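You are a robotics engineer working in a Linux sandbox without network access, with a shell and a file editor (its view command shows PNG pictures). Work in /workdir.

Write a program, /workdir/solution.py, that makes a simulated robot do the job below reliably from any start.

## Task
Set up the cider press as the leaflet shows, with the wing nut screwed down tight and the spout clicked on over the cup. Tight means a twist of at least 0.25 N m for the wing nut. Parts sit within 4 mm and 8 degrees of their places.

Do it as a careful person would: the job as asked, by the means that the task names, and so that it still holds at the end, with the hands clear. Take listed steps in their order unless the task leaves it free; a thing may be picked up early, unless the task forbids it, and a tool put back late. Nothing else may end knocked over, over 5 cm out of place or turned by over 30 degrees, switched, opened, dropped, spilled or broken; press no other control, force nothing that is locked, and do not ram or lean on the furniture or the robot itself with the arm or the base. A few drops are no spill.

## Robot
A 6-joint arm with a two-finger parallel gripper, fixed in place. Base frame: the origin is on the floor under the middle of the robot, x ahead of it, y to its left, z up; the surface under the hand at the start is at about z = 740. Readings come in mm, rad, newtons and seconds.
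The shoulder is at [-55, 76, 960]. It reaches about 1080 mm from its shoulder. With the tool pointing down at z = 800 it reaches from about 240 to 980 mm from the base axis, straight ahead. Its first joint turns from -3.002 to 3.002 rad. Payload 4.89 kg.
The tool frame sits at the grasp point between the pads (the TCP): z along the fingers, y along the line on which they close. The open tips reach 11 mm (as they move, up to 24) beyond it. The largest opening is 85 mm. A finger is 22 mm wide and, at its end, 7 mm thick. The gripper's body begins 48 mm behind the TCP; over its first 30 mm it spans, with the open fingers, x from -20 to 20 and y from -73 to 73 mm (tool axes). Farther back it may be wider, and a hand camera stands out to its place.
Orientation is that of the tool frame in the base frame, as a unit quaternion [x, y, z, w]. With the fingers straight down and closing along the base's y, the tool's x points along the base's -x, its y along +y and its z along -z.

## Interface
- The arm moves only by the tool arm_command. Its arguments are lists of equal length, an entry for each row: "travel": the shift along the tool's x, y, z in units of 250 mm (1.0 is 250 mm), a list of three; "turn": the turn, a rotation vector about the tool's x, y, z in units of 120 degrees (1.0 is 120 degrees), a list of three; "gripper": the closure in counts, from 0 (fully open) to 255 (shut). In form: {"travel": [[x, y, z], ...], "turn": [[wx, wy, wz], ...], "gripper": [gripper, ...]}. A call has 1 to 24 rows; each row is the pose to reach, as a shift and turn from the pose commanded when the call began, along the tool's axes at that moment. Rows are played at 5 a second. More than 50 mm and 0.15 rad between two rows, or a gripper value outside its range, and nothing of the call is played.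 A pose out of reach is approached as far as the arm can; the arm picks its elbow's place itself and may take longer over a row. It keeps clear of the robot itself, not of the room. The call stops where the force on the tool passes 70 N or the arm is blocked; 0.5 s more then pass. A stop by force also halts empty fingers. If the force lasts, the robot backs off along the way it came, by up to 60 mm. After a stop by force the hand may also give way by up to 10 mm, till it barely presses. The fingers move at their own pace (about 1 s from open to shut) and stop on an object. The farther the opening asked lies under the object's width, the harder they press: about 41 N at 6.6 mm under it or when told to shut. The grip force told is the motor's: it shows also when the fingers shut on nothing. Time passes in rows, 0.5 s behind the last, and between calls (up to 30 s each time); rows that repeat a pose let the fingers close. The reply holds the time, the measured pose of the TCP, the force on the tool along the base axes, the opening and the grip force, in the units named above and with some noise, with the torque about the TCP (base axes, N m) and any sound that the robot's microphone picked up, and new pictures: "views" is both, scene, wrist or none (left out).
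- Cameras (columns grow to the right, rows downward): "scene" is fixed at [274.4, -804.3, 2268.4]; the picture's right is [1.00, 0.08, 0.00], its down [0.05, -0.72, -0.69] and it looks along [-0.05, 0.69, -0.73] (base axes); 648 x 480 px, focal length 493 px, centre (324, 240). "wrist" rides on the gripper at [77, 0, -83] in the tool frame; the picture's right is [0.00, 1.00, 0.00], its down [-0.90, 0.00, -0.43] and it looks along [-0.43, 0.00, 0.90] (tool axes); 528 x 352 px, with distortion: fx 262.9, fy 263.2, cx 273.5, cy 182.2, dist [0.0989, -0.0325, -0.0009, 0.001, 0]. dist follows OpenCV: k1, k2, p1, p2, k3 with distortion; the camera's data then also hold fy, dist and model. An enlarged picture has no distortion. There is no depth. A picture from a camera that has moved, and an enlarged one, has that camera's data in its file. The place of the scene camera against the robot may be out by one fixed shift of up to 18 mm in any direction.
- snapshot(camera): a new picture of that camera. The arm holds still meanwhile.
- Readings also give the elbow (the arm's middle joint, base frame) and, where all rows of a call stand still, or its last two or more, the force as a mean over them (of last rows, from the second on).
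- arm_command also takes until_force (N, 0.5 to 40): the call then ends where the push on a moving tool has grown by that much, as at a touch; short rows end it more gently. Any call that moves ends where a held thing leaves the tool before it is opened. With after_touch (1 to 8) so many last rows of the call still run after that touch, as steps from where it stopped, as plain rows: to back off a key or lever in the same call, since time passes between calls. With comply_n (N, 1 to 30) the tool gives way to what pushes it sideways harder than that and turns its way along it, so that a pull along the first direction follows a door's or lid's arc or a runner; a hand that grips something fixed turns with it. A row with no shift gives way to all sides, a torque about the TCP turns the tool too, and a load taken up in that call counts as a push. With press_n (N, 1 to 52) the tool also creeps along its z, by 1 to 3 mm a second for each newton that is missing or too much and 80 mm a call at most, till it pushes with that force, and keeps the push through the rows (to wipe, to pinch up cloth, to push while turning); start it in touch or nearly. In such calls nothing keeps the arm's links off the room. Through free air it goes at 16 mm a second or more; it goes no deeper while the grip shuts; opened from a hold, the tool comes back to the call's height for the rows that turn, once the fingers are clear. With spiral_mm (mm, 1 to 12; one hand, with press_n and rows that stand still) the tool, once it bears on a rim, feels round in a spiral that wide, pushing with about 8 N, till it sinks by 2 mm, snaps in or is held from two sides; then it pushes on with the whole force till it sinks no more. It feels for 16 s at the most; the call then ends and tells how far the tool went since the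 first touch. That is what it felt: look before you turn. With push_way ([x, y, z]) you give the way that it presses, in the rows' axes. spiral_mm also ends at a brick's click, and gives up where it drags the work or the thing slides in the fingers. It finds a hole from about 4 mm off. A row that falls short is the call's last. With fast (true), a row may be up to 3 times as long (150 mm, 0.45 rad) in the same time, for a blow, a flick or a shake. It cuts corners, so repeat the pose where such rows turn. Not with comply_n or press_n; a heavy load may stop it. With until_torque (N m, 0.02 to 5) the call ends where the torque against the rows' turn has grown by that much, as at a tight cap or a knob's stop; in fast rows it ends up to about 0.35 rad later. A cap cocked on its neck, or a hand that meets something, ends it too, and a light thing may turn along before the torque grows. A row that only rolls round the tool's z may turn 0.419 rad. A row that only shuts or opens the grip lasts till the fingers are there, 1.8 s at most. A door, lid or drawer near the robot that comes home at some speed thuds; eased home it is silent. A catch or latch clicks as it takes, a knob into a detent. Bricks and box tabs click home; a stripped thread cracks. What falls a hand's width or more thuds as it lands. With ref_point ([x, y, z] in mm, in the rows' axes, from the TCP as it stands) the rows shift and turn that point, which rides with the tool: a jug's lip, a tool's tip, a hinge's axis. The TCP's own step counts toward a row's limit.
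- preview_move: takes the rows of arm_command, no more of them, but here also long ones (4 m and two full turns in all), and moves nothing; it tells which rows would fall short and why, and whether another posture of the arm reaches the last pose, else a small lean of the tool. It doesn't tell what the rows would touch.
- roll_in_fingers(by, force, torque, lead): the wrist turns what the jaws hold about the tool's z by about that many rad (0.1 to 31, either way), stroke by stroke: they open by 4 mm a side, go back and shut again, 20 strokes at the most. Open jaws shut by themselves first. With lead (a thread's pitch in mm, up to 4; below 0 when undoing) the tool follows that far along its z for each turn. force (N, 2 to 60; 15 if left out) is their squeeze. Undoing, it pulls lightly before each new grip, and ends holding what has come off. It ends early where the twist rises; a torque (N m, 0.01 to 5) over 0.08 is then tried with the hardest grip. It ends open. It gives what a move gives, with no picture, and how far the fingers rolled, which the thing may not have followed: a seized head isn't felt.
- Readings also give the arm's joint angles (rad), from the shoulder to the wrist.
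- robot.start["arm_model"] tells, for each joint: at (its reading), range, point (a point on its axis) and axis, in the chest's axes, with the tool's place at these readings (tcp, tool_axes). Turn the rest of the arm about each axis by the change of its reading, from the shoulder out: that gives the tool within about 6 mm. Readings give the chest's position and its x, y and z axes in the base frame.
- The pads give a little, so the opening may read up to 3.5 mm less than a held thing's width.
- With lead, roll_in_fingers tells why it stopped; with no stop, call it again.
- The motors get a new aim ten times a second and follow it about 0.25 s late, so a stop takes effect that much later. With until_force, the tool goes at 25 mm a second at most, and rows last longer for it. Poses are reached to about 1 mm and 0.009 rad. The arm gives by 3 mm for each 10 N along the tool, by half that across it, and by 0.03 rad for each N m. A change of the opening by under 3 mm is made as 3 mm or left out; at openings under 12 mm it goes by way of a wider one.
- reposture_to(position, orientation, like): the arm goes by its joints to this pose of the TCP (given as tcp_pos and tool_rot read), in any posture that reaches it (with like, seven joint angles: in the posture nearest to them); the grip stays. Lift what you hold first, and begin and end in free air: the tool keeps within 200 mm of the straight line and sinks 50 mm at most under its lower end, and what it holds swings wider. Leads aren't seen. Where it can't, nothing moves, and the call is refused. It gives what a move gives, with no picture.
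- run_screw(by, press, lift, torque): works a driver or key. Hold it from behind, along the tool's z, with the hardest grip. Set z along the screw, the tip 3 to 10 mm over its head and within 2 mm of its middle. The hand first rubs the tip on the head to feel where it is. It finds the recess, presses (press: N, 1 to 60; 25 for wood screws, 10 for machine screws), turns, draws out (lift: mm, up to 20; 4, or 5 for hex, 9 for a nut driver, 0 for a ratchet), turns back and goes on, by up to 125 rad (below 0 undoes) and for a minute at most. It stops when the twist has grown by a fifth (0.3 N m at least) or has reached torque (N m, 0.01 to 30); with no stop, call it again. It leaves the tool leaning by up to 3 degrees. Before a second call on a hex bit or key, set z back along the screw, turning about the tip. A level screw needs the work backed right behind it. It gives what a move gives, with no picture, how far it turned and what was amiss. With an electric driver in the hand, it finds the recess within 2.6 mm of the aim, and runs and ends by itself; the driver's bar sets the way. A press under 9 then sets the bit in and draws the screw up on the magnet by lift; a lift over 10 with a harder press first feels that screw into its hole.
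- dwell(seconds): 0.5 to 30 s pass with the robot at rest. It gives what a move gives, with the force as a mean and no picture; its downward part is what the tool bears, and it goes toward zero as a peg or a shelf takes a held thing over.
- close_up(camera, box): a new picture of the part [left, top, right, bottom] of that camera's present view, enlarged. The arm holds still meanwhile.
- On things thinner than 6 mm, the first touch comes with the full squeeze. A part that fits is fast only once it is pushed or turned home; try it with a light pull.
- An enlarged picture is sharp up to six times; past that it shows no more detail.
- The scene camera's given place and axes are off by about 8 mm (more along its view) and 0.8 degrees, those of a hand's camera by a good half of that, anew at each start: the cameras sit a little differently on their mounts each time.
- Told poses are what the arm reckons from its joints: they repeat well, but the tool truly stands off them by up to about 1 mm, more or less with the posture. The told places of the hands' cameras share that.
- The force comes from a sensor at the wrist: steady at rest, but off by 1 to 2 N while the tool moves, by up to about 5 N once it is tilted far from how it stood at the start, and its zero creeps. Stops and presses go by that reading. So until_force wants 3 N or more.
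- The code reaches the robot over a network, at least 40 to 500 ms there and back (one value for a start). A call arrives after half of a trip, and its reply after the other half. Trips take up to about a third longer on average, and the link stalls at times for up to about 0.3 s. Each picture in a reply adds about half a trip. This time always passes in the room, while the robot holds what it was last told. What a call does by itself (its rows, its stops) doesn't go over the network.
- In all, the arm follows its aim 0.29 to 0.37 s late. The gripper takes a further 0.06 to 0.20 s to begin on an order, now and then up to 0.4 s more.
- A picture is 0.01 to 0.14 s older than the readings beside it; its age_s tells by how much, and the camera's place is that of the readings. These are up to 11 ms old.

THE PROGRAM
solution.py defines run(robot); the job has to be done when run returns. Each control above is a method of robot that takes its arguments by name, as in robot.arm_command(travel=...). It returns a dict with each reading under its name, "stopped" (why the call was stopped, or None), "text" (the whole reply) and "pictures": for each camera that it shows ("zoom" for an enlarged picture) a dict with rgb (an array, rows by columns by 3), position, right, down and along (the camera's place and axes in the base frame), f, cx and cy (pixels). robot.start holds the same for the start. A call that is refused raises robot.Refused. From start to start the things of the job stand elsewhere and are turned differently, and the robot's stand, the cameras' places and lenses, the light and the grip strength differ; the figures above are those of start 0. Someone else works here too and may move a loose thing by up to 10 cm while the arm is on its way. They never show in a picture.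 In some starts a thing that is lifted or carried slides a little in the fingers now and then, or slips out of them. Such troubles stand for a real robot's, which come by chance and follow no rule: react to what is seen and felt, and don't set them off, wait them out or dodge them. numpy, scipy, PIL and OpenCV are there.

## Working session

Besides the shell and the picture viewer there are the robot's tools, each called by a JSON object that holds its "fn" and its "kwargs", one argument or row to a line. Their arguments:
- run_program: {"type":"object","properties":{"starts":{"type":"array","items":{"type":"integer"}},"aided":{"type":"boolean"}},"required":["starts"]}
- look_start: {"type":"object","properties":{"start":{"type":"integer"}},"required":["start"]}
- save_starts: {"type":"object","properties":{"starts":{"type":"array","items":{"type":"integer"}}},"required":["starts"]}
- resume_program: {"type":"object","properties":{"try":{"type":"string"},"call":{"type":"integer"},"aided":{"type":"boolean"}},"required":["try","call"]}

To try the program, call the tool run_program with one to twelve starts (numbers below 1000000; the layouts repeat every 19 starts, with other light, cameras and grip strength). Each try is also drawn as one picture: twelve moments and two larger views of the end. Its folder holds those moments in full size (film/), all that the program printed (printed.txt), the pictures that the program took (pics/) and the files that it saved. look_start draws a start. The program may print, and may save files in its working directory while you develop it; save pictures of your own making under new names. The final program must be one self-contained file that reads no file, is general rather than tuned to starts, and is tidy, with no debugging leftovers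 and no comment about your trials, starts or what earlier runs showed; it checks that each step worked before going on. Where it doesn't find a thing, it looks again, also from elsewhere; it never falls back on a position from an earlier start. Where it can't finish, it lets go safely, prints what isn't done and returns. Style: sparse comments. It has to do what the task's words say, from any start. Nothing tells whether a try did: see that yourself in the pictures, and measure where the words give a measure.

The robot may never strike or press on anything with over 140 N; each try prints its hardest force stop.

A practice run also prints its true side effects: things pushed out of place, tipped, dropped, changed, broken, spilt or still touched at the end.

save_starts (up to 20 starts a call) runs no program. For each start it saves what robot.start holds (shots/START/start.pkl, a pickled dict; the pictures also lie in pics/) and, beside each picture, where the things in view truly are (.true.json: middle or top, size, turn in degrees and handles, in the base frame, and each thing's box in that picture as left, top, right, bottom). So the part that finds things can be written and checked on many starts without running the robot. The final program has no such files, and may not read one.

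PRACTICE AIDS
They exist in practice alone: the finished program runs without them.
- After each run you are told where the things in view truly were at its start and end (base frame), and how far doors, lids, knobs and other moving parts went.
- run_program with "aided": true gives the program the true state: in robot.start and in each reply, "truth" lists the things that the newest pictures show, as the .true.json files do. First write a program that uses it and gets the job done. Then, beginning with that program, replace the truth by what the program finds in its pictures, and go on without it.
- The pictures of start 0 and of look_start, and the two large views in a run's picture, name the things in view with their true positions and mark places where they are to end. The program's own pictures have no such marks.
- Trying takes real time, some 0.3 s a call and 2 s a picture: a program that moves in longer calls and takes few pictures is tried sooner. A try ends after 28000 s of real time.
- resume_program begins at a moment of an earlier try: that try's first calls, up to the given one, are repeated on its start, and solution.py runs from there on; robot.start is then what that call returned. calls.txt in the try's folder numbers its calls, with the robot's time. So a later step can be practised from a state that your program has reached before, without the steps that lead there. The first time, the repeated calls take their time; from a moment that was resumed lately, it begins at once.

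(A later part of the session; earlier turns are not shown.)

```bash
cd /workdir; ls; ls src dev runs; wc -l src/*.py dev/*.py; cat solution.py; cat dev/hooks.py
```

```text
dev
pics
runs
shots
solution.py
src
start0
dev:
__pycache__
cam.py
common.py
hooks.py
lib0.py
measure.py
sheet.py

runs:
002_start0
003_start0
004_start0
005_start2
006_start0
007_start0
007_start1
007_start2
007_start3
007_start4
007_start5
007_start6
007_start7
007_start8
007_start9
008_start0
009_start0
010_start0
011_start0
012_start0
013_start1

src:
a_geom.py
b_parts.py
c_view.py
d_fit.py
e_arm.py
e_hand.py
f_job.py
  199 src/a_geom.py
   60 src/b_parts.py
  127 src/c_view.py
  160 src/d_fit.py
  159 src/e_arm.py
   48 src/e_hand.py
  489 src/f_job.py
   14 dev/cam.py
   18 dev/common.py
   46 dev/hooks.py
   51 dev/lib0.py
   41 dev/measure.py
   11 dev/sheet.py
 1423 total
exec(open('/workdir/dev/hooks.py').read())
def run(robot):
    job=Job(Spy(robot))
    try:
        job.calibrate(); job.survey(); save(job,'s0')
        for i,st in enumerate(STEPS):
            job.step(*st); save(job,'s%d'%(i+1))
    finally: flush()
import glob,json,pickle,time,os
for f in sorted(glob.glob('/workdir/src/*.py')): exec(compile(open(f).read(),f,'exec'))
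np.set_printoptions(precision=2,suppress=True,linewidth=200)
STATE={'calls':0,'pic':0,'clock':0}
def note(*a):
    print('[%d p%d]'%(STATE['calls'],STATE['pic']),*[round(float(x),2) if isinstance(x,(float,np.floating)) else (np.array(x) if isinstance(x,list) else x) for x in a],flush=True)
class Spy:
    def __init__(s,r): s.r=r; s.start=r.start; s.Refused=r.Refused
    def __getattr__(s,n):
        f=getattr(s.r,n)
        def g(**k):
            STATE['calls']+=1; rep=f(**k)
            if n=='close_up': STATE['pic']+=1
            if 'truth' in rep and rep['truth']: STATE['truth']=rep['truth']
            with open('log.txt','a') as o: o.write('[%d] %s %s\n   %s\n'%(STATE['calls'],n,{a:b for a,b in k.items() if a not in('travel','turn','gripper')},rep['text'].replace('\n',' | ')[:700]))
            return rep
        return g
_fit=fit
def fit(shape,belief,views,doubt,axes=np.eye(3),blockers=(),count=350):
    T,sc=_fit(shape,belief,views,doubt,axes,blockers,count)
    v=views[-1]
    if not hasattr(v,'dbg'): v.dbg=STATE['pic']; v.items={}
    if sc>0.3 or len(v.items)==0: v.items[(id(shape),tuple(np.round(belief[:2,3]/15)))]=(shape,T,blockers)
    STATE['last']=v
    if STATE.get('drawn') is not None and STATE['drawn'] is not v: flush()
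    STATE['drawn']=v
    return T,sc
def flush():
    v=STATE.get('drawn')
    if v is None: return
    im=(255*(v.rgb/255.)**0.8).astype(np.uint8)[...,::-1].copy()
    for sh,T,bl in v.items.values():
        t=Trace(v,sh,T,bl,count=600)
        for p in v.pixel(put(T,t.points)): cv2.circle(im,tuple(np.round(p*8).astype(int)),4,(0,255,0),-1,cv2.LINE_AA,3)
    cv2.imwrite('fit_%03d.jpg'%v.dbg,im)
def save(job,name):
    r=job.arm.robot; job.arm.robot=None
    pickle.dump((dict(job.arm.__dict__),job.stand,[(t.kind,t.T,t.score) for t in job.things],[(t.kind,t.T) for t in job.fitted],job.held and (job.held.kind,job.held.T),getattr(job,'widths',None)),open(name+'.pkl','wb')); job.arm.robot=r
    note('CHECKPOINT',name)
def load(robot,path):
    a,stand,things,fitted,held,widths=pickle.load(open(path,'rb'))
    job=Job.__new__(Job); job.arm=Arm.__new__(Arm); job.arm.__dict__.update(a); job.arm.robot=robot
    job.stand=stand; job.things=[Thing(*t) for t in things]; job.fitted=[Thing(*t) for t in fitted]; job.held=held and Thing(*held); job.false=[]; job.widths=widths
    job.press=Shape(*SHAPES['stand'].solids,*[placed(s,t.T) for t in job.fitted for s in t.shape.solids])
    job.arm.read(robot.dwell(seconds=0.5))
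    return job
```

```bash
cd /workdir; cat src/a_geom.py src/b_parts.py src/c_view.py
```

```text
"""Sets up the cider press: finds each part by fitting its outline in the hand camera's
pictures, plans a grip that is free at both ends, and seats the part by touch."""
import itertools

import cv2
import numpy as np
from scipy.spatial.transform import Rotation

X, Y, Z = np.eye(3)


# ---------------------------------------------------------------- poses

def turn(vector):
    return Rotation.from_rotvec(vector).as_matrix()


def about(axis, degrees):
    return turn(np.radians(degrees) * np.asarray(axis, float))


def rotvec(R):
    return Rotation.from_matrix(R).as_rotvec()


def pose(p=(0, 0, 0), R=np.eye(3)):
    T = np.eye(4)
    T[:3, :3], T[:3, 3] = R, p
    return T


def flat(x, y, z, heading=0.0):
    return pose((x, y, z), about(Z, heading))


def inv(T):
    return pose(-T[:3, :3].T @ T[:3, 3], T[:3, :3].T)


def put(T, points):
    return np.asarray(points, float) @ T[:3, :3].T + T[:3, 3]


def moved(T, shift):
    return pose(T[:3, 3] + shift, T[:3, :3])


def nudged(T, d):
    return pose(T[:3, 3] + d[:3], turn(d[3:]) @ T[:3, :3])


def apart(T, U):
    """The nudge that takes U to T."""
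    return np.r_[T[:3, 3] - U[:3, 3], rotvec(T[:3, :3] @ U[:3, :3].T)]


def heading(T):
    return np.degrees(np.arctan2(T[1, 0], T[0, 0]))


def lean(T):
    return np.degrees(np.arccos(np.clip(T[2, 2], -1, 1)))


def wrap(angle, period=360.0):
    return (angle + period / 2) % period - period / 2


def norm(v):
    return np.linalg.norm(v, axis=-1)


def unit(v):
    return v / np.maximum(norm(v), 1e-12)[..., None]


# ---------------------------------------------------------------- shapes

def prism(outline, lo, hi, axes='xyz'):
    """An outline in the first two axes, drawn out from lo to hi along the third."""
    n = len(outline)
    v = np.array([(a, b, c) for c in (lo, hi) for a, b in outline], float)
    faces = [list(range(n))[::-1], list(range(n, 2 * n))]
    faces += [[i, (i + 1) % n, (i + 1) % n + n, i + n] for i in range(n)]
    return v[:, [axes.index(a) for a in 'xyz']], faces


def box(x0, x1, y0, y1, z0, z1):
    return prism([(x0, y0), (x1, y0), (x1, y1), (x0, y1)], z0, z1)


def lathe(profile, n=32, span=None):
    """A closed (radius, height) profile swept round z, fully or over a span of degrees."""
    m = len(profile)
    a = np.radians(np.linspace(*span, n + 1) if span else np.arange(n) * 360 / n)
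    v = np.array([(r * np.cos(t), r * np.sin(t), z) for t in a for r, z in profile])
    faces = [[i * m + j, (i + 1) % len(a) * m + j, (i + 1) % len(a) * m + (j + 1) % m, i * m + (j + 1) % m]
             for i in range(n) for j in range(m)]
    if span:
        faces += [list(range(m)), list(range(n * m, n * m + m))[::-1]]
    return v, faces


def placed(solid, T):
    return put(T, solid[0]), solid[1]


def both_ways(solid):
    return [solid, placed(solid, flat(0, 0, 0, 180))]


def mirrored(half):
    return list(half) + [(-a, b) for a, b in half[::-1]]


class Shape:
    """A union of closed solids, with what is needed to tell which edges a camera sees."""

    def __init__(self, *solids):
        self.solids = solids
        verts, faces = [], []
        for v, fs in solids:
            volume = sum(np.linalg.det(v[[f[0], f[i], f[i + 1]]]) for f in fs for i in range(1, len(f) - 1))
            faces += [[i + len(verts) for i in (f if volume > 0 else f[::-1])] for f in fs]
            verts += list(v)
        self.v = v = np.array(verts)
        fan = np.array([(k, f[0], f[i], f[i + 1]) for k, f in enumerate(faces) for i in range(1, len(f) - 1)])
        self.owner, self.tris = fan[:, 0], fan[:, 1:]
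        a, b, c = v[self.tris].transpose(1, 0, 2)
        area = np.cross(b - a, c - a)
        total = np.zeros((len(faces), 3))
        np.add.at(total, self.owner, area)
        self.normals = unit(total)
        self.anchors = v[[f[0] for f in faces]]
        self.signs = np.sign(np.sum(area * self.normals[self.owner], 1))
        sides = {}
        for k, f in enumerate(faces):
            for i, j in zip(f, f[1:] + f[:1]):
                sides.setdefault((min(i, j), max(i, j)), []).append(k)
        self.edges, self.sides = np.array(list(sides)), np.array(list(sides.values()))
        self.sharp = np.sum(self.normals[self.sides[:, 0]] * self.normals[self.sides[:, 1]], 1) < 0.85
        self.middle = (v.min(0) + v.max(0)) / 2
        self.radius = norm(v - self.middle).max()
        self.clouds = {}

    def facing(self, eye):
        return np.sum(self.normals * (eye - self.anchors), 1) > 0

    def hides(self, eye, points, slack=0.5):
        use = self.facing(eye)[self.owner]
        a, b, c = (self.v[self.tris[use]] - eye).transpose(1, 0, 2)
        sign = self.signs[use]
        d = points - eye
        d = (d * (1 - slack / norm(d))[:, None]).astype(np.float32)
        hit = np.ones((len(d), len(a)), bool)
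        for p, q in ((a, b), (b, c), (c, a)):
            hit &= d @ (np.cross(p, q) * sign[:, None]).T.astype(np.float32) < 0
        n = self.normals[self.owner[use]]
        hit &= d @ n.T.astype(np.float32) < np.sum(n * a, 1)
        return hit @ sign > 0.5

    def outline(self, eye, spacing):
        """Points on the edges seen from eye, as (edge, share of its length)."""
        front = self.facing(eye)[self.sides]
        edge = np.flatnonzero((front[:, 0] != front[:, 1]) | (front[:, 0] & self.sharp))
        a, b = self.v[self.edges[edge]].transpose(1, 0, 2)
        length = norm(np.cross(b - a, unit(a - eye))) + 1e-9
        ends = np.cumsum(length)
        at = np.arange(spacing / 2, ends[-1], spacing)
        i = np.searchsorted(ends, at)
        edge, share = edge[i], 1 - (ends[i] - at) / length[i]
        seen = ~self.hides(eye, self.on(edge, share)[0])
        return edge[seen], share[seen]

    def on(self, edge, share):
        a, b = self.v[self.edges[edge]].transpose(1, 0, 2)
        return a + (b - a) * share[:, None], unit(b - a)

    def cloud(self, step=2.5):
        """Points all over the surface."""
        if step not in self.clouds:
            points = []
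            for i, j in self.edges:
                n = int(norm(self.v[i] - self.v[j]) / step) + 2
                points.append(np.linspace(self.v[i], self.v[j], n))
            for k in np.flatnonzero(self.normals[:, 2] > 0.9):
                corners = self.v[self.tris[self.owner == k]]
                lo, hi = corners.min((0, 1)), corners.max((0, 1))
                grid = np.mgrid[lo[0]:hi[0]:2 * step, lo[1]:hi[1]:2 * step].reshape(2, -1).T
                count = np.zeros(len(grid))
                for tri, sign in zip(corners[:, :, :2], self.signs[self.owner == k]):
                    e, d = np.roll(tri, -1, 0) - tri, grid[:, None] - tri
                    count += sign * np.all(sign * (e[:, 0] * d[..., 1] - e[:, 1] * d[..., 0]) > 0, 1)
                grid = grid[count > 0.5]
                points.append(np.c_[grid, np.full(len(grid), (lo[2] + hi[2]) / 2)])
            points = np.vstack(points)
            self.clouds[step] = points[np.unique(np.round(points / step * 1.5), axis=0, return_index=True)[1]]
        return self.clouds[step]


# ---------------------------------------------------------------- the press and its parts (mm)

def notched(length, top):
    return [(13, top), (14, top - 4), (34, top - 4), (35.1, top), (length, top)]


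def hubbed(radius, thickness, hub):
    return Shape(lathe([(7.7, 0), (radius, 0), (radius, thickness), (hub, thickness), (hub, 20), (8.7, 20), (7.7, 19)], 32))


def tray_shape(a, b):
    def ring(inset):
        r = 18 - inset
        return [(sx * (a - 18) + r * np.cos(t), sy * (b - 18) + r * np.sin(t))
                for k, (sx, sy) in enumerate(((1, 1), (-1, 1), (-1, -1), (1, -1)))
                for t in np.radians(90 * k + np.linspace(0, 90, 5))]
    rings = [[(x, y, z) for x, y in ring(inset)] for inset, z in ((3, 0), (0, 10), (2, 14), (6, 14), (10, 6))]
    n = len(rings[0])
    faces = [[k * n + i, k * n + (i + 1) % n, (k + 1) * n + (i + 1) % n, (k + 1) * n + i] for k in range(4) for i in range(n)]
    return Shape((np.vstack(rings), faces + [list(range(n))[::-1], list(range(4 * n, 5 * n))]))


POST_TOP = 223.4
RING_Y = -124.2
ARC = np.radians(np.linspace(9, 171, 19))
SHAPES = {
    'stand': Shape(
        box(-90, 90, -158, 90, 0, 13),
        lathe([(78, 67), (82.3, 67), (82.3, 83.1), (78, 83.1)], 30, (-78.75, 258.75)),
        lathe([(0.01, 62), (80.6, 62), (80.6, 67.1), (0.01, 67.1)]),
        lathe([(0.01, 67), (7, 67), (7, 218.8), (4.55, POST_TOP), (0.01, POST_TOP)], 16),
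        placed(lathe([(23, 13), (28.2, 13), (28.2, 17.3), (24.2, 17.3), (23, 15.5)], 24), flat(0, RING_Y, 0)),
        prism(mirrored([(17.9, 57.8), (17.9, 77.4), (14.95, 77.4), (14.95, 63.2)]), -94.2, -79, 'xzy'),
        *[solid for k in (1, -1) for solid in both_ways(
            prism([(13.1 * k, 67), (13.1 * k, 83), (9.5 * k, 83), (7.15 * k, 79), (7.15 * k, 67)], 66, 78, 'yzx'))]),
    'drain plate': hubbed(62.4, 4, 10.5),
    'basket': Shape(
        *[placed(box(54.1, 59.9, -7.7, 7.7, 0, 75), flat(0, 0, 0, 18 * i)) for i in range(20)],
        lathe([(12, 1), (54.1, 1), (54.1, 56.3), (12, 56.3)], 20),
        *both_ways(box(44.6, 54.1, -7, 7, 56, 72.2)), *both_ways(box(59.9, 74, -6.1, 6.1, 2.8, 19.6))),
    'half board': Shape(
        prism(52.5 * np.c_[np.cos(ARC), np.sin(ARC)], 0, 13.6),
        prism(mirrored(notched(40.25, 28) + [(40.25, 13.6)]), 14.9, 33.05, 'xzy')),
    'block': Shape(prism(mirrored(notched(41.15, 22) + [(x, 22 - z) for x, z in notched(41.15, 22)[::-1]]),
                         -9.08, 9.08, 'xzy')),
    'pressure plate': hubbed(33.1, 7, 14.05),
    'wing nut': Shape(
        lathe([(7.4, 0), (14.15, 0), (14.15, 20), (8.5, 20), (7.4, 18.9)], 24),
        *both_ways(prism([(12.5, 2.4), (34.8, 13), (37.2, 26), (26.1, 29), (12.5, 20)], -3.55, 3.55, 'xzy'))),
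    'cup': Shape(lathe([(0.01, 0), (22, 0), (22, 7.4), (26.6, 16.5), (27.6, 31), (27.65, 40), (24.5, 40),
                        (19.1, 4.9), (0.01, 4.9)], 28)),
    'spout': Shape(prism(mirrored([(6.1, -17.4), (14, -9.4), (14, 18)]), 0, 3.1),
                   box(11.1, 14, -1.9, 17, 3.1, 24), box(-14, -11.1, -1.9, 17, 3.1, 24)),
    'tray': tray_shape(145, 135),
}
# The turn after which a thing looks the same again; 0 for round ones.
PERIOD = {'stand': 360, 'drain plate': 0, 'basket': 180, 'half board': 360, 'block': 180, 'pressure plate': 0,
          'wing nut': 180, 'cup': 0, 'spout': 360, 'tray': 180}


# ---------------------------------------------------------------- pictures

BINS = 12


def edge_maps(image):
    """For each of BINS directions, how surely an edge of that direction passes through each pixel."""
    gx, gy = (cv2.Sobel(image, cv2.CV_32F, *d, scale=1 / 8) for d in ((1, 0), (0, 1)))
    a, b = np.sum(gx * gx - gy * gy, 2), np.sum(2 * gx * gy, 2)
    power = np.hypot(a, b) + 1e-9
    size = np.sqrt(power)
    ridge = np.clip(1.6 * size / (cv2.dilate(size, np.ones((5, 5))) + 1e-6) - 0.45, 0, 1)
    strength = np.clip((size - 0.012) / 0.07, 0, 1) ** 0.5 * ridge
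    angles = np.arange(BINS) * 2 * np.pi / BINS
    return [(200 * strength * np.maximum((a * np.cos(t) + b * np.sin(t)) / power, 0) ** 3).astype(np.uint8) for t in angles]


def bin_of(ways):
    return np.round((np.arctan2(ways[:, 1], ways[:, 0]) / np.pi + 0.5) * BINS).astype(int) % BINS


class View:
    """A picture without distortion; told is the camera's pose as the robot gives it."""

    def __init__(self, picture):
        self.told = pose(picture['position'], np.column_stack([picture[k] for k in ('right', 'down', 'along')]))
        self.told[:3, :3] = Rotation.from_matrix(self.told[:3, :3]).as_matrix()
        self.f = np.array([picture['f'], picture.get('fy', picture['f'])], float)
        self.c = np.array([picture['cx'], picture['cy']], float) - 0.5
        rgb = np.ascontiguousarray(picture['rgb'])
        if np.any(picture.get('dist', 0)):
            K = np.array([[self.f[0], 0, self.c[0]], [0, self.f[1], self.c[1]], [0, 0, 1]])
            rgb = cv2.undistort(rgb, K, np.array(picture['dist'], float))
        self.rgb = rgb
        self.size = np.array(rgb.shape[1::-1])
        self.tone = np.log(cv2.GaussianBlur(rgb.astype(np.float32), (0, 0), 0.8) + 25)
        self.maps, self.blockers = {}, []
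        self.correct(np.eye(4))

    def correct(self, mount):
        self.T = self.told @ mount
        self.eye = self.T[:3, 3]

    def local(self, points):
        return (points - self.eye) @ self.T[:3, :3]

    def pixel(self, points):
        q = self.local(points)
        return q[..., :2] / np.maximum(q[..., 2:], 1.0) * self.f + self.c

    def ground(self, pixels, z):
        xy = (np.asarray(pixels, float) - self.c) / self.f
        d = np.concatenate([xy, np.ones_like(xy[..., :1])], -1) @ self.T[:3, :3].T
        return self.eye + d * (z - self.eye[2]) / d[..., 2:]

    def inside(self, pixels, margin=3):
        return np.all((pixels > margin) & (pixels < self.size - 1 - margin), -1)

    def scale(self, point):
        """Pixels to the millimetre there."""
        return self.f[0] / max(self.local(point)[2], 30.0)

    def edges(self, width):
        """The edge maps, smeared over this many pixels and with an empty border."""
        if width not in self.maps:
            if width == 0:
                self.maps[0] = edge_maps(self.tone)
            else:
                disc = cv2.getStructuringElement(cv2.MORPH_ELLIPSE, (2 * width - 1, 2 * width - 1))
                maps = [cv2.GaussianBlur(cv2.dilate(m, disc), (0, 0), 0.6 * width) for m in self.edges(0)]
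                self.maps[width] = np.pad(maps, ((0, 0), (1, 1), (1, 1)))
        return self.maps[width]

    def sample(self, image, pixels):
        return cv2.remap(image, pixels.astype(np.float32), None, cv2.INTER_LINEAR, borderMode=cv2.BORDER_REPLICATE)


class Trace:
    """The visible edge points of a posed shape in one view, and the picture's edges beside them."""

    def __init__(self, view, shape, T, blockers=(), count=350):
        self.view = view
        eye = put(inv(T), view.eye)
        spacing = max(2.5 / view.scale(put(T, shape.middle)), shape.radius * 12 / count)
        edge, share = shape.outline(eye, spacing)
        world = put(T, shape.on(edge, share)[0])
        seen = view.inside(view.pixel(world), 6) & (view.local(world)[:, 2] > 20)
        for other, U in (*view.blockers, *blockers):
            seen[seen] = ~other.hides(put(inv(U), view.eye), put(inv(U), world[seen]))
        self.edge, self.share = edge[seen], share[seen]
        self.points, self.ways = shape.on(self.edge, self.share)
        self.shown = seen.mean() if len(seen) else 0.0

    def match(self, T, reach):
        """For each point: the offset in pixels to the likeliest edge within reach, and its strength."""
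        view = self.view
        self.world = put(T, self.points)
        self.at = view.pixel(self.world)
        way = unit(view.pixel(put(T, self.points + 0.2 * self.ways)) - self.at)
        self.across = way[:, ::-1] * [1, -1]
        k = int(np.ceil(reach)) + 3
        steps = np.arange(-k, k + 1.0)
        line = self.at[:, None] + steps[:, None] * self.across[:, None]
        rows = [view.sample(view.tone, line + s * way[:, None]) for s in (-2, 0, 2)]
        band = sum(rows) / 3
        slope = norm(band[:, 2:] - band[:, :-2]) / 2
        slope -= 0.5 * norm(rows[2] - rows[0])[:, 1:-1] / 4
        mid, left, right = slope[:, 1:-1], slope[:, :-2], slope[:, 2:]
        offset = steps[2:-2] + 0.5 * (right - left) / np.maximum(2 * mid - left - right, 1e-6)
        peak = (mid >= left) & (mid > right) & (np.abs(offset) <= reach + 0.5)
        strength = np.where(peak, np.clip((mid - 0.008) / 0.06, 0, None) ** 0.5, 0)
        merit = np.minimum(strength, 1.6) * np.exp(-0.5 * (np.where(peak, offset, 0) / (0.6 * reach + 0.3)) ** 2)
        best = merit.argmax(1)
        i = np.arange(len(best))
        self.strength = np.minimum(strength[i, best], 1) * view.inside(self.at)
        self.offset = np.where(self.strength > 0, offset[i, best], 0)

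    def weights(self, width):
        return self.strength / (1 + (self.offset / width) ** 2) ** 2

    def slopes(self):
        """How the offset across each edge changes with a shift of its point, in base axes."""
        q = self.view.local(self.world)
        g = self.across * self.view.f / q[:, 2:]
        return np.c_[g, -np.sum(g * q[:, :2], 1) / q[:, 2]] @ self.view.T[:3, :3].T
```

```bash
cd /workdir; cat src/d_fit.py src/e_arm.py src/e_hand.py
```

```text
def agreement(trace, T):
    """For each point of a trace, how well an edge in the picture bears it out (0 to 1)."""
    width = max(0.8, 0.3 * trace.view.scale(T[:3, 3]))
    trace.match(T, 2 * width)
    return trace.strength * np.exp(-0.5 * (trace.offset / width) ** 2)


def traces_of(shape, T, views, blockers, count):
    return [t for t in (Trace(view, shape, T, blockers, count) for view in views) if len(t.points) > 12]


def search(traces, T, spread, size):
    """The best pose near T, out of a swarm that is drawn together round by round."""
    random = np.random.default_rng(0)
    tables = []
    for t in traces:
        t.match(T, 1)
        use = np.linspace(0, len(t.at) - 1, min(len(t.at), 220 // len(traces) + 30)).astype(int)
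        flow = [t.view.pixel(put(nudged(T, 0.01 * d), t.points[use])) - t.at[use] for d in spread.T]
        tables.append((t.view, t.at[use] + 1.5, bin_of(t.across[use, ::-1] * [-1, 1]), np.float32(flow) * 100))
    scale = np.mean([t.view.scale(T[:3, 3]) for t in traces])
    effect = np.mean([np.sqrt(np.mean(flow ** 2, (1, 2))) for *_, flow in tables], 0) + 1e-9
    swarm = random.normal(size=(6000, 6)).astype(np.float32)
    swarm[0] = 0
    for share in (1, 0.7, 0.5, 0.35, 0.25):
        width = int(np.clip(round(share * scale * np.clip(size / 25, 1.2, 2.5)), 1, 9))
        merit = -0.004 * np.sum(swarm ** 2, 1)
        for view, at, bins, flow in tables:
            i, j = (np.clip((at[:, k] + swarm @ flow[..., k]).astype(int), 0, view.size[k] + 1) for k in (0, 1))
            merit += view.edges(width)[bins, j, i].mean(1) / 200 / len(tables)
        best = swarm[np.argsort(-merit)[:80]]
        jitter = random.normal(size=(2000, 6)) * np.minimum(0.5, 0.6 * width / effect)
        swarm = np.vstack([best, np.repeat(best, 25, 0) + jitter]).astype(np.float32)
    return nudged(T, spread @ best[0])


def fit(shape, belief, views, doubt, axes=np.eye(3), blockers=(), count=350):
    """Moves a shape onto the edges in the views. doubt: how far it may be from the belief, in mm and
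    degrees along axes. Returns the pose and how well the pictures bear it out."""
    spread = np.kron(np.eye(2), axes) * np.maximum(np.r_[doubt[:3], np.radians(doubt[3:])], 1e-5)
    prior = np.linalg.inv(spread @ spread.T)
    traces = traces_of(shape, belief, views, blockers, count)
    if not traces:
        return belief, 0.0
    T = search(traces, belief, spread, shape.radius)
    traces = traces_of(shape, T, views, blockers, count)
    if not traces:
        return T, 0.0
    for reach in (1.5, 1.5, 1.2, 1, 0.8, 0.8, 0.6, 0.6):
        A = prior.copy()
        b = -prior @ np.r_[T[:3, 3] - belief[:3, 3], rotvec(T[:3, :3] @ belief[:3, :3].T)]
        for t in traces:
            pixels = max(1.5, reach * t.view.scale(T[:3, 3]))
            t.match(T, pixels)
            g = t.slopes()
            J = np.c_[g, np.cross(t.world - T[:3, 3], g)]
            w = t.weights(max(0.8, pixels / 2)) * min(1, 80 / len(g)) / max(1, pixels / 3) ** 2
            A += J.T @ (J * w[:, None])
            b += J.T @ (w * t.offset)
        T = nudged(T, np.linalg.solve(A, b))
    return T, float(np.concatenate([agreement(t, T) for t in traces]).mean())


class Plan:
    """A view redrawn as seen from straight above, level by level, as maps of edge direction."""

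    def __init__(self, view, z, cell, around=None, extent=900):
        self.view, self.z, self.cell, self.maps = view, z, cell, {}
        w, h = view.size
        corners = view.ground([(0, 0), (w, 0), (w, h), (0, h)], z)[:, :2]
        middle = view.ground((w / 2, h / 2), z) if around is None else np.r_[around[:2], z]
        self.lo = np.maximum(corners.min(0), middle[:2] - extent)
        hi = np.maximum(np.minimum(corners.max(0), middle[:2] + extent), self.lo + 4 * cell)
        self.grid = np.stack(np.meshgrid(*[np.arange(a, b, cell) for a, b in zip(self.lo, hi)]), -1)
        blur = 0.4 * cell * view.scale(middle)
        self.tone = cv2.GaussianBlur(view.tone, (0, 0), blur) if blur > 0.8 else view.tone

    def edges(self, level):
        if level not in self.maps:
            at = self.view.pixel(np.dstack([self.grid, np.full(self.grid.shape[:2], self.z + level)]))
            maps = edge_maps(self.view.sample(self.tone, at))
            self.maps[level] = [cv2.dilate(m * self.view.inside(at), np.ones((3, 3))) for m in maps]
        return self.maps[level]

    def candidates(self, shape, period, count, rest=np.eye(4), headings=None):
        """The best places for a shape that stands at this height, by its edges as seen from above."""
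        eye = put(inv(rest), put(rest, shape.middle) + [0.3, 0.2, 3000])
        points, ways = shape.on(*shape.outline(eye, max(2 * self.cell, shape.radius / 14)))
        points, ways = put(rest, points), ways @ rest[:3, :3].T
        keep = np.flatnonzero(np.abs(ways[:, 2]) < 0.7)
        keep = keep[np.linspace(0, len(keep) - 1, min(len(keep), 160)).astype(int)]
        points, ways = points[keep], ways[keep]
        middle = put(rest, shape.middle) * [1, 1, 0]
        points = points - middle
        pad = int(norm(points[:, :2]).max() / self.cell) + 2
        levels = (np.round(points[:, 2] / 4) * 4).astype(int)
        maps = {k: [np.pad(m, pad) for m in self.edges(k)] for k in set(levels)}
        h, w = self.grid.shape[:2]
        best, best_heading = np.zeros((h, w), np.uint16), np.zeros((h, w))
        if headings is None:
            headings = np.linspace(0, period, max(1, int(np.radians(period) * pad / 2.5)), endpoint=False)
        for angle in headings:
            R = about(Z, angle)
            cells = np.round(points @ R.T / self.cell).astype(int) + pad
            total = np.zeros((h, w), np.uint16)
            for (i, j, _), level, k in zip(cells, levels, bin_of(ways @ R.T)):
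                total += maps[level][k][j:j + h, i:i + w]
            best_heading[total > best] = angle
            np.maximum(best, total, out=best)
        smooth = cv2.GaussianBlur(best.astype(np.float32), (0, 0), 0.7) + best
        found = []
        for _ in range(count):
            j, i = np.unravel_index(smooth.argmax(), smooth.shape)
            T = flat(*self.grid[j, i], self.z, best_heading[j, i]) @ pose(-middle) @ rest
            found.append((T, best[j, i] / 200 / len(points)))
            cv2.circle(smooth, (int(i), int(j)), max(3, pad // 4), 0, -1)
        return found


def fit_mount(shape, T, views, mount):
    """Finds how the camera really sits on the hand, and the pose of a level shape seen in all views."""
    sigma = np.r_[[1e3, 1e3, 5], [1e-5, 1e-5, 10], [6] * 3, np.radians([0.6] * 3)]
    marks = [(view, seen, shape.v[::max(1, len(shape.v) // 60)]) for view, seen in views]
    start = T

    def step(rows):
        nonlocal T, mount
        A = np.diag(sigma ** -2.0)
        b = -A @ np.r_[T[:3, 3] - start[:3, 3], 0, 0, 0, mount[:3, 3], rotvec(mount[:3, :3])]
        for view, world, g, offset, w in rows:
            local = g @ view.T[:3, :3]
            J = np.c_[g, np.cross(world - T[:3, 3], g), -local, -np.cross(view.local(world), local)]
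            A += J.T @ (J * w[:, None])
            b += J.T @ (w * offset)
        d = np.linalg.solve(A, b)
        T, mount = nudged(T, d[:6]), mount @ pose(d[6:9], turn(d[9:]))
        for view, _ in views:
            view.correct(mount)

    local = [view.local(put(seen, points)) for view, seen, points in marks]
    for _ in range(4):
        rows = []
        for (view, _, points), q in zip(marks, local):
            world = put(T, points)
            miss = q - view.local(world)
            for k, weight in enumerate((1, 1, 0.3)):
                g = np.tile(view.T[:3, k], (len(world), 1))
                rows.append((view, world, g, miss[:, k], np.full(len(world), 0.1 * weight)))
        step(rows)
    traces = [Trace(view, shape, T, count=700) for view, _ in views]
    for reach in (2, 2, 1.5, 1.5, 1, 1, 1, 0.8, 0.8, 0.8):
        rows = []
        for t in traces:
            pixels = max(1.5, reach * t.view.scale(T[:3, 3]))
            t.match(T, pixels)
            rows.append((t.view, t.world, t.slopes(), t.offset, t.weights(max(0.8, pixels / 2)) * 80 / len(t.world)))
        step(rows)
    return T, mount, [float(agreement(t, T).mean()) for t in traces]


# ---------------------------------------------------------------- arm

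JITTER = np.diag([0.45] * 3 + [0.004] * 3) ** 2


def upright(bearing, tilt=0.0, toward=None):
    """The tool pointing down with its camera looking along bearing, the tips leaning out by tilt."""
    way = bearing if toward is None else toward
    return about(about(Z, way) @ -Y, tilt) @ about(Z, bearing) @ np.diag([-1.0, 1, -1])


def counts(width):
    return int(np.clip(round((85.3 - width) / 0.337), 0, 255))


class Arm:
    def __init__(self, robot):
        self.robot = robot
        start = robot.start
        model = start['arm_model']
        p = np.array(model['point']) + start['chest position']
        tcp = np.array(model['tcp']) + start['chest position']
        side, along = np.array(model['axis'][1]), np.array(model['tool_axes'][2])
        self.base = p[0]
        self.hand = (tcp - p[5]) @ along
        self.offset = (p[5] - p[0]) @ side
        self.link = abs((tcp - p[4]) @ np.array(model['axis'][5]))
        self.stretch = norm(np.cross(p[3] - p[1], side)) + norm(np.cross(p[4] - p[3], side))
        self.roll_limit = model['range'][6][1] - 0.06
        self.read(start)
        self.aim, self.doubt, self.grip = self.T, JITTER, counts(self.width)
        told = View(start['pictures']['wrist'])
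        self.lens = inv(self.T) @ told.told
        self.focal, self.centre, self.frame = told.f, told.c + 0.5, told.size
        self.mount = np.eye(4)

    def read(self, reply):
        self.T = pose(reply['tcp_pos'], Rotation.from_quat(reply['tool_rot']).as_matrix())
        self.force, self.moment = np.array(reply['force']), np.array(reply['moment'])
        self.width, self.squeeze = reply['gripper_width'], reply['grip_force']
        self.stopped, self.text = reply['stopped'], reply['text']
        return reply

    def wrist(self, p, z):
        w = p - self.hand * z - self.base
        q = np.arctan2(w[1], w[0]) - np.arcsin(min(1.0, self.offset / norm(w[:2])))
        side = np.array([-np.sin(q), np.cos(q), 0])
        return w, side, unit(np.cross(z, side))

    def roll(self, T):
        out = self.wrist(T[:3, 3], T[:3, 2])[2]
        return np.arctan2(T[:3, 1] @ out, T[:3, 1] @ np.cross(out, T[:3, 2]))

    def spare(self, T):
        """How much reach is left at this pose; below zero where the arm can't take it."""
        if abs(self.roll(T)) > self.roll_limit:
            return -100.0
        w, side, out = self.wrist(T[:3, 3], T[:3, 2])
        span = norm(np.cross(w - self.link * out, side))
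        return min(self.stretch - 8 - span, span - 230)

    def within_reach(self, T):
        """The pose, drawn in toward the base or out from it as far as the arm needs."""
        way = unit((T[:3, 3] - self.base) * [1, 1, 0]) * (-1 if norm(T[:2, 3]) > 600 else 1)
        shifts = (moved(T, way * d) for d in range(0, 240, 3))
        return T if abs(self.roll(T)) > self.roll_limit else next((U for U in shifts if self.spare(U) > 0), T)

    def between(self, A, B, step=45.0, free=False, turning=0.13):
        """Rows from A to B. The hand turns about the vertical, the way round that the wrist allows."""
        D = B[:3, :3] @ A[:3, :3].T
        twist = np.arctan2(D[1, 0] - D[0, 1], D[0, 0] + D[1, 1])
        swing = rotvec(D @ turn(-twist * Z))
        if abs(twist) > 0.3:
            allowed = np.arctan2(*B[1::-1, 3]) - np.arctan2(*A[1::-1, 3]) + self.roll(A) - self.roll(B)
            twist = allowed + wrap(twist - allowed, 2 * np.pi)
        shift = B[:3, 3] - A[:3, 3]
        n = int(max(norm(shift) / step, (abs(twist) + norm(swing)) / turning) * (5 if free else 1)) + 1
        poses = [pose(A[:3, 3] + shift * s, turn(swing * s) @ turn(twist * s * Z) @ A[:3, :3])
                 for s in np.arange(1, n) / n] + [B]
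        if not free:
            return poses
        poses = [self.within_reach(T) for T in poses[:-1]] + [B]
        rows = [A]
        for T, ahead in zip(poses, poses[1:]):
            D = inv(rows[-1]) @ ahead
            if norm(D[:3, 3]) > step or norm(rotvec(D[:3, :3])) > turning:
                rows.append(T)
        return rows[1:] + [B]

    def follow(self, rows, in_air):
        """Keeps track of the commanded pose, which the tool meets only to about a millimetre."""
        before, self.aim = self.aim, rows[-1]
        if self.stopped:
            fine = [T for A, B in zip([before] + rows, rows) for T in self.between(A, B, 0.1, turning=0.002)]
            self.aim = min(fine, key=lambda T: norm(apart(self.T, T) * [1, 1, 1, 100, 100, 100]))
            self.doubt = self.doubt + np.outer(*[apart(rows[-1], before) / (len(fine) + 1) * 5] * 2)
        carried = np.eye(6)
        carried[:3, 3:] = np.cross(self.aim[:3, 3] - before[:3, 3], np.eye(3))
        self.doubt = carried @ self.doubt @ carried.T + JITTER / 100
        miss = apart(self.T, self.aim)
        if (in_air or self.stopped) and (norm(miss[:3]) > 4 or norm(miss[3:]) > 0.04):
            self.aim, self.doubt = self.T, JITTER
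        elif in_air:
            gain = self.doubt @ np.linalg.inv(self.doubt + JITTER)
            self.aim, self.doubt = nudged(self.aim, gain @ miss), self.doubt - gain @ self.doubt

    def play(self, poses, in_air=False, **options):
        while poses:
            steps = [inv(self.aim) @ T for T in poses[:24]]
            steps = list(itertools.takewhile(lambda D: norm(rotvec(D[:3, :3])) < 1.7, steps))
            rows, poses = poses[:len(steps)], poses[len(steps):]
            self.read(self.robot.arm_command(
                travel=[(D[:3, 3] / 250).tolist() for D in steps],
                turn=[(rotvec(D[:3, :3]) / np.radians(120)).tolist() for D in steps],
                gripper=[self.grip] * len(steps), **options))
            self.follow(rows, in_air and not self.stopped)
            if self.stopped or (poses and norm(apart(self.aim, rows[-1]) * [1, 1, 1, 300, 300, 300]) > 4):
                return False
        return True

    def go(self, *targets, step=45.0, free=False, **options):
        rows, last = [], self.aim
        for T in targets:
            rows += self.between(last, T, step, free)
            last = T
        return self.play(rows + [last], in_air=not options, **options)

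    def lift(self, height, step=25.0):
        self.go(self.within_reach(moved(self.aim, height * Z)), step=step)

    def jaws(self, width):
        self.grip = counts(width)
        self.play([self.aim])

    def look(self, points=None, margin=0.0):
        """An enlarged picture from the hand's camera that takes in these points."""
        lo, hi = np.zeros(2), self.frame.astype(float)
        if points is not None:
            q = put(inv(self.T @ self.lens @ self.mount), points)
            q[:, 2] = np.maximum(q[:, 2], 30)
            at = q[:, :2] / q[:, 2:] * self.focal + self.centre
            pad = margin * self.focal[0] / np.median(q[:, 2])
            a, b = np.clip(at.min(0) - pad, lo, hi), np.clip(at.max(0) + pad, lo, hi)
            half = self.frame / 2 * np.clip(((b - a) / self.frame).max(), 1 / 6, 1)
            middle = np.clip((a + b) / 2, half, hi - half)
            lo, hi = middle - half, middle + half
        reply = self.robot.close_up(camera='wrist', box=[float(v) for v in (*lo, *hi)])
        view = View(reply['pictures']['zoom'])
        # The camera's told place may be shifted against the tool's; only its axes are taken as told.
        view.told[:3, 3] = self.T[:3, 3] + view.told[:3, :3] @ self.lens[:3, :3].T @ self.lens[:3, 3]
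        view.correct(self.mount)
        return view

    def aimed(self, point, R, distance, below=0.0):
        """The tool's pose that has the point this far from the camera, and so many degrees under its axis."""
        ray = self.lens[:3, :3] @ about(X, -below) @ Z
        return pose(point - R @ (self.lens[:3, 3] + distance * ray), R)



# ---------------------------------------------------------------- hand

def tip_reach(width):
    """How far the fingertips stand beyond the TCP at this opening."""
    return np.sqrt(57.5 ** 2 - (37 - (85.4 - min(width, 85.4)) / 2) ** 2) - 33


def finger_boxes(width):
    e, y = tip_reach(width), width / 2
    one = [(-11, 11, y, y + 7, e - 38, e), (-7.5, 7.5, y, y + 13.5, e - 40, e - 6),
           (-15, 15, y, y + 34, e - 55, e - 39), (-20, 20, min(y, 12), y + 22, -50, e - 43),
           (-15, 15, y, min(y + 46, 75), -50, e - 53)]
    return one + [(a, b, -d, -c, f, g) for a, b, c, d, f, g in one]


BODY = [(-20, 20, -73, 73, -95, -48), (-55, -30, -17, 17, -125, -85),
        (64, 90, -15, 15, -115, -84), (76, 100, -15, 15, -122, -95), (30, 80, -15, 15, -132, -104)]


def fingers_shape(width):
    return Shape(*[box(*b) for b in finger_boxes(width + 1)])


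def hand_corners(T, width):
    boxes = finger_boxes(width) + BODY
    return put(T, [p for b in boxes for p in itertools.product(b[:2], b[2:4], b[4:])])


def clearance(T, width, points):
    """The least distance from the hand at pose T to these points."""
    q = put(inv(T), points).astype(np.float32)
    q = q[(np.abs(q[:, 0] - 20) < 100) & (np.abs(q[:, 1]) < 95) & (q[:, 2] < 45)]
    if not len(q):
        return 20.0
    least = np.maximum(norm(q[:, :2]) - np.where(q[:, 2] > -150, 39, 58), q[:, 2] + 92).min()
    boxes = np.float32(finger_boxes(width) + BODY)
    out = np.maximum(boxes[:, None, ::2] - q, q - boxes[:, None, 1::2])
    return float(min(20, least, (norm(np.maximum(out, 0)) + np.minimum(out.max(2), 0)).min()))


def grip(centre, bearing, tilt, tip, width):
    """The tool's pose in a part's frame. The jaws close across bearing on that width, the pads' ends are
    centred over centre, and their lowest corner is at the height tip."""
    R = upright(bearing, tilt)
    end = np.array([*centre, tip + 11 * abs(np.sin(np.radians(tilt)))])
    return pose(end - tip_reach(width) * R[:, 2], R)
```

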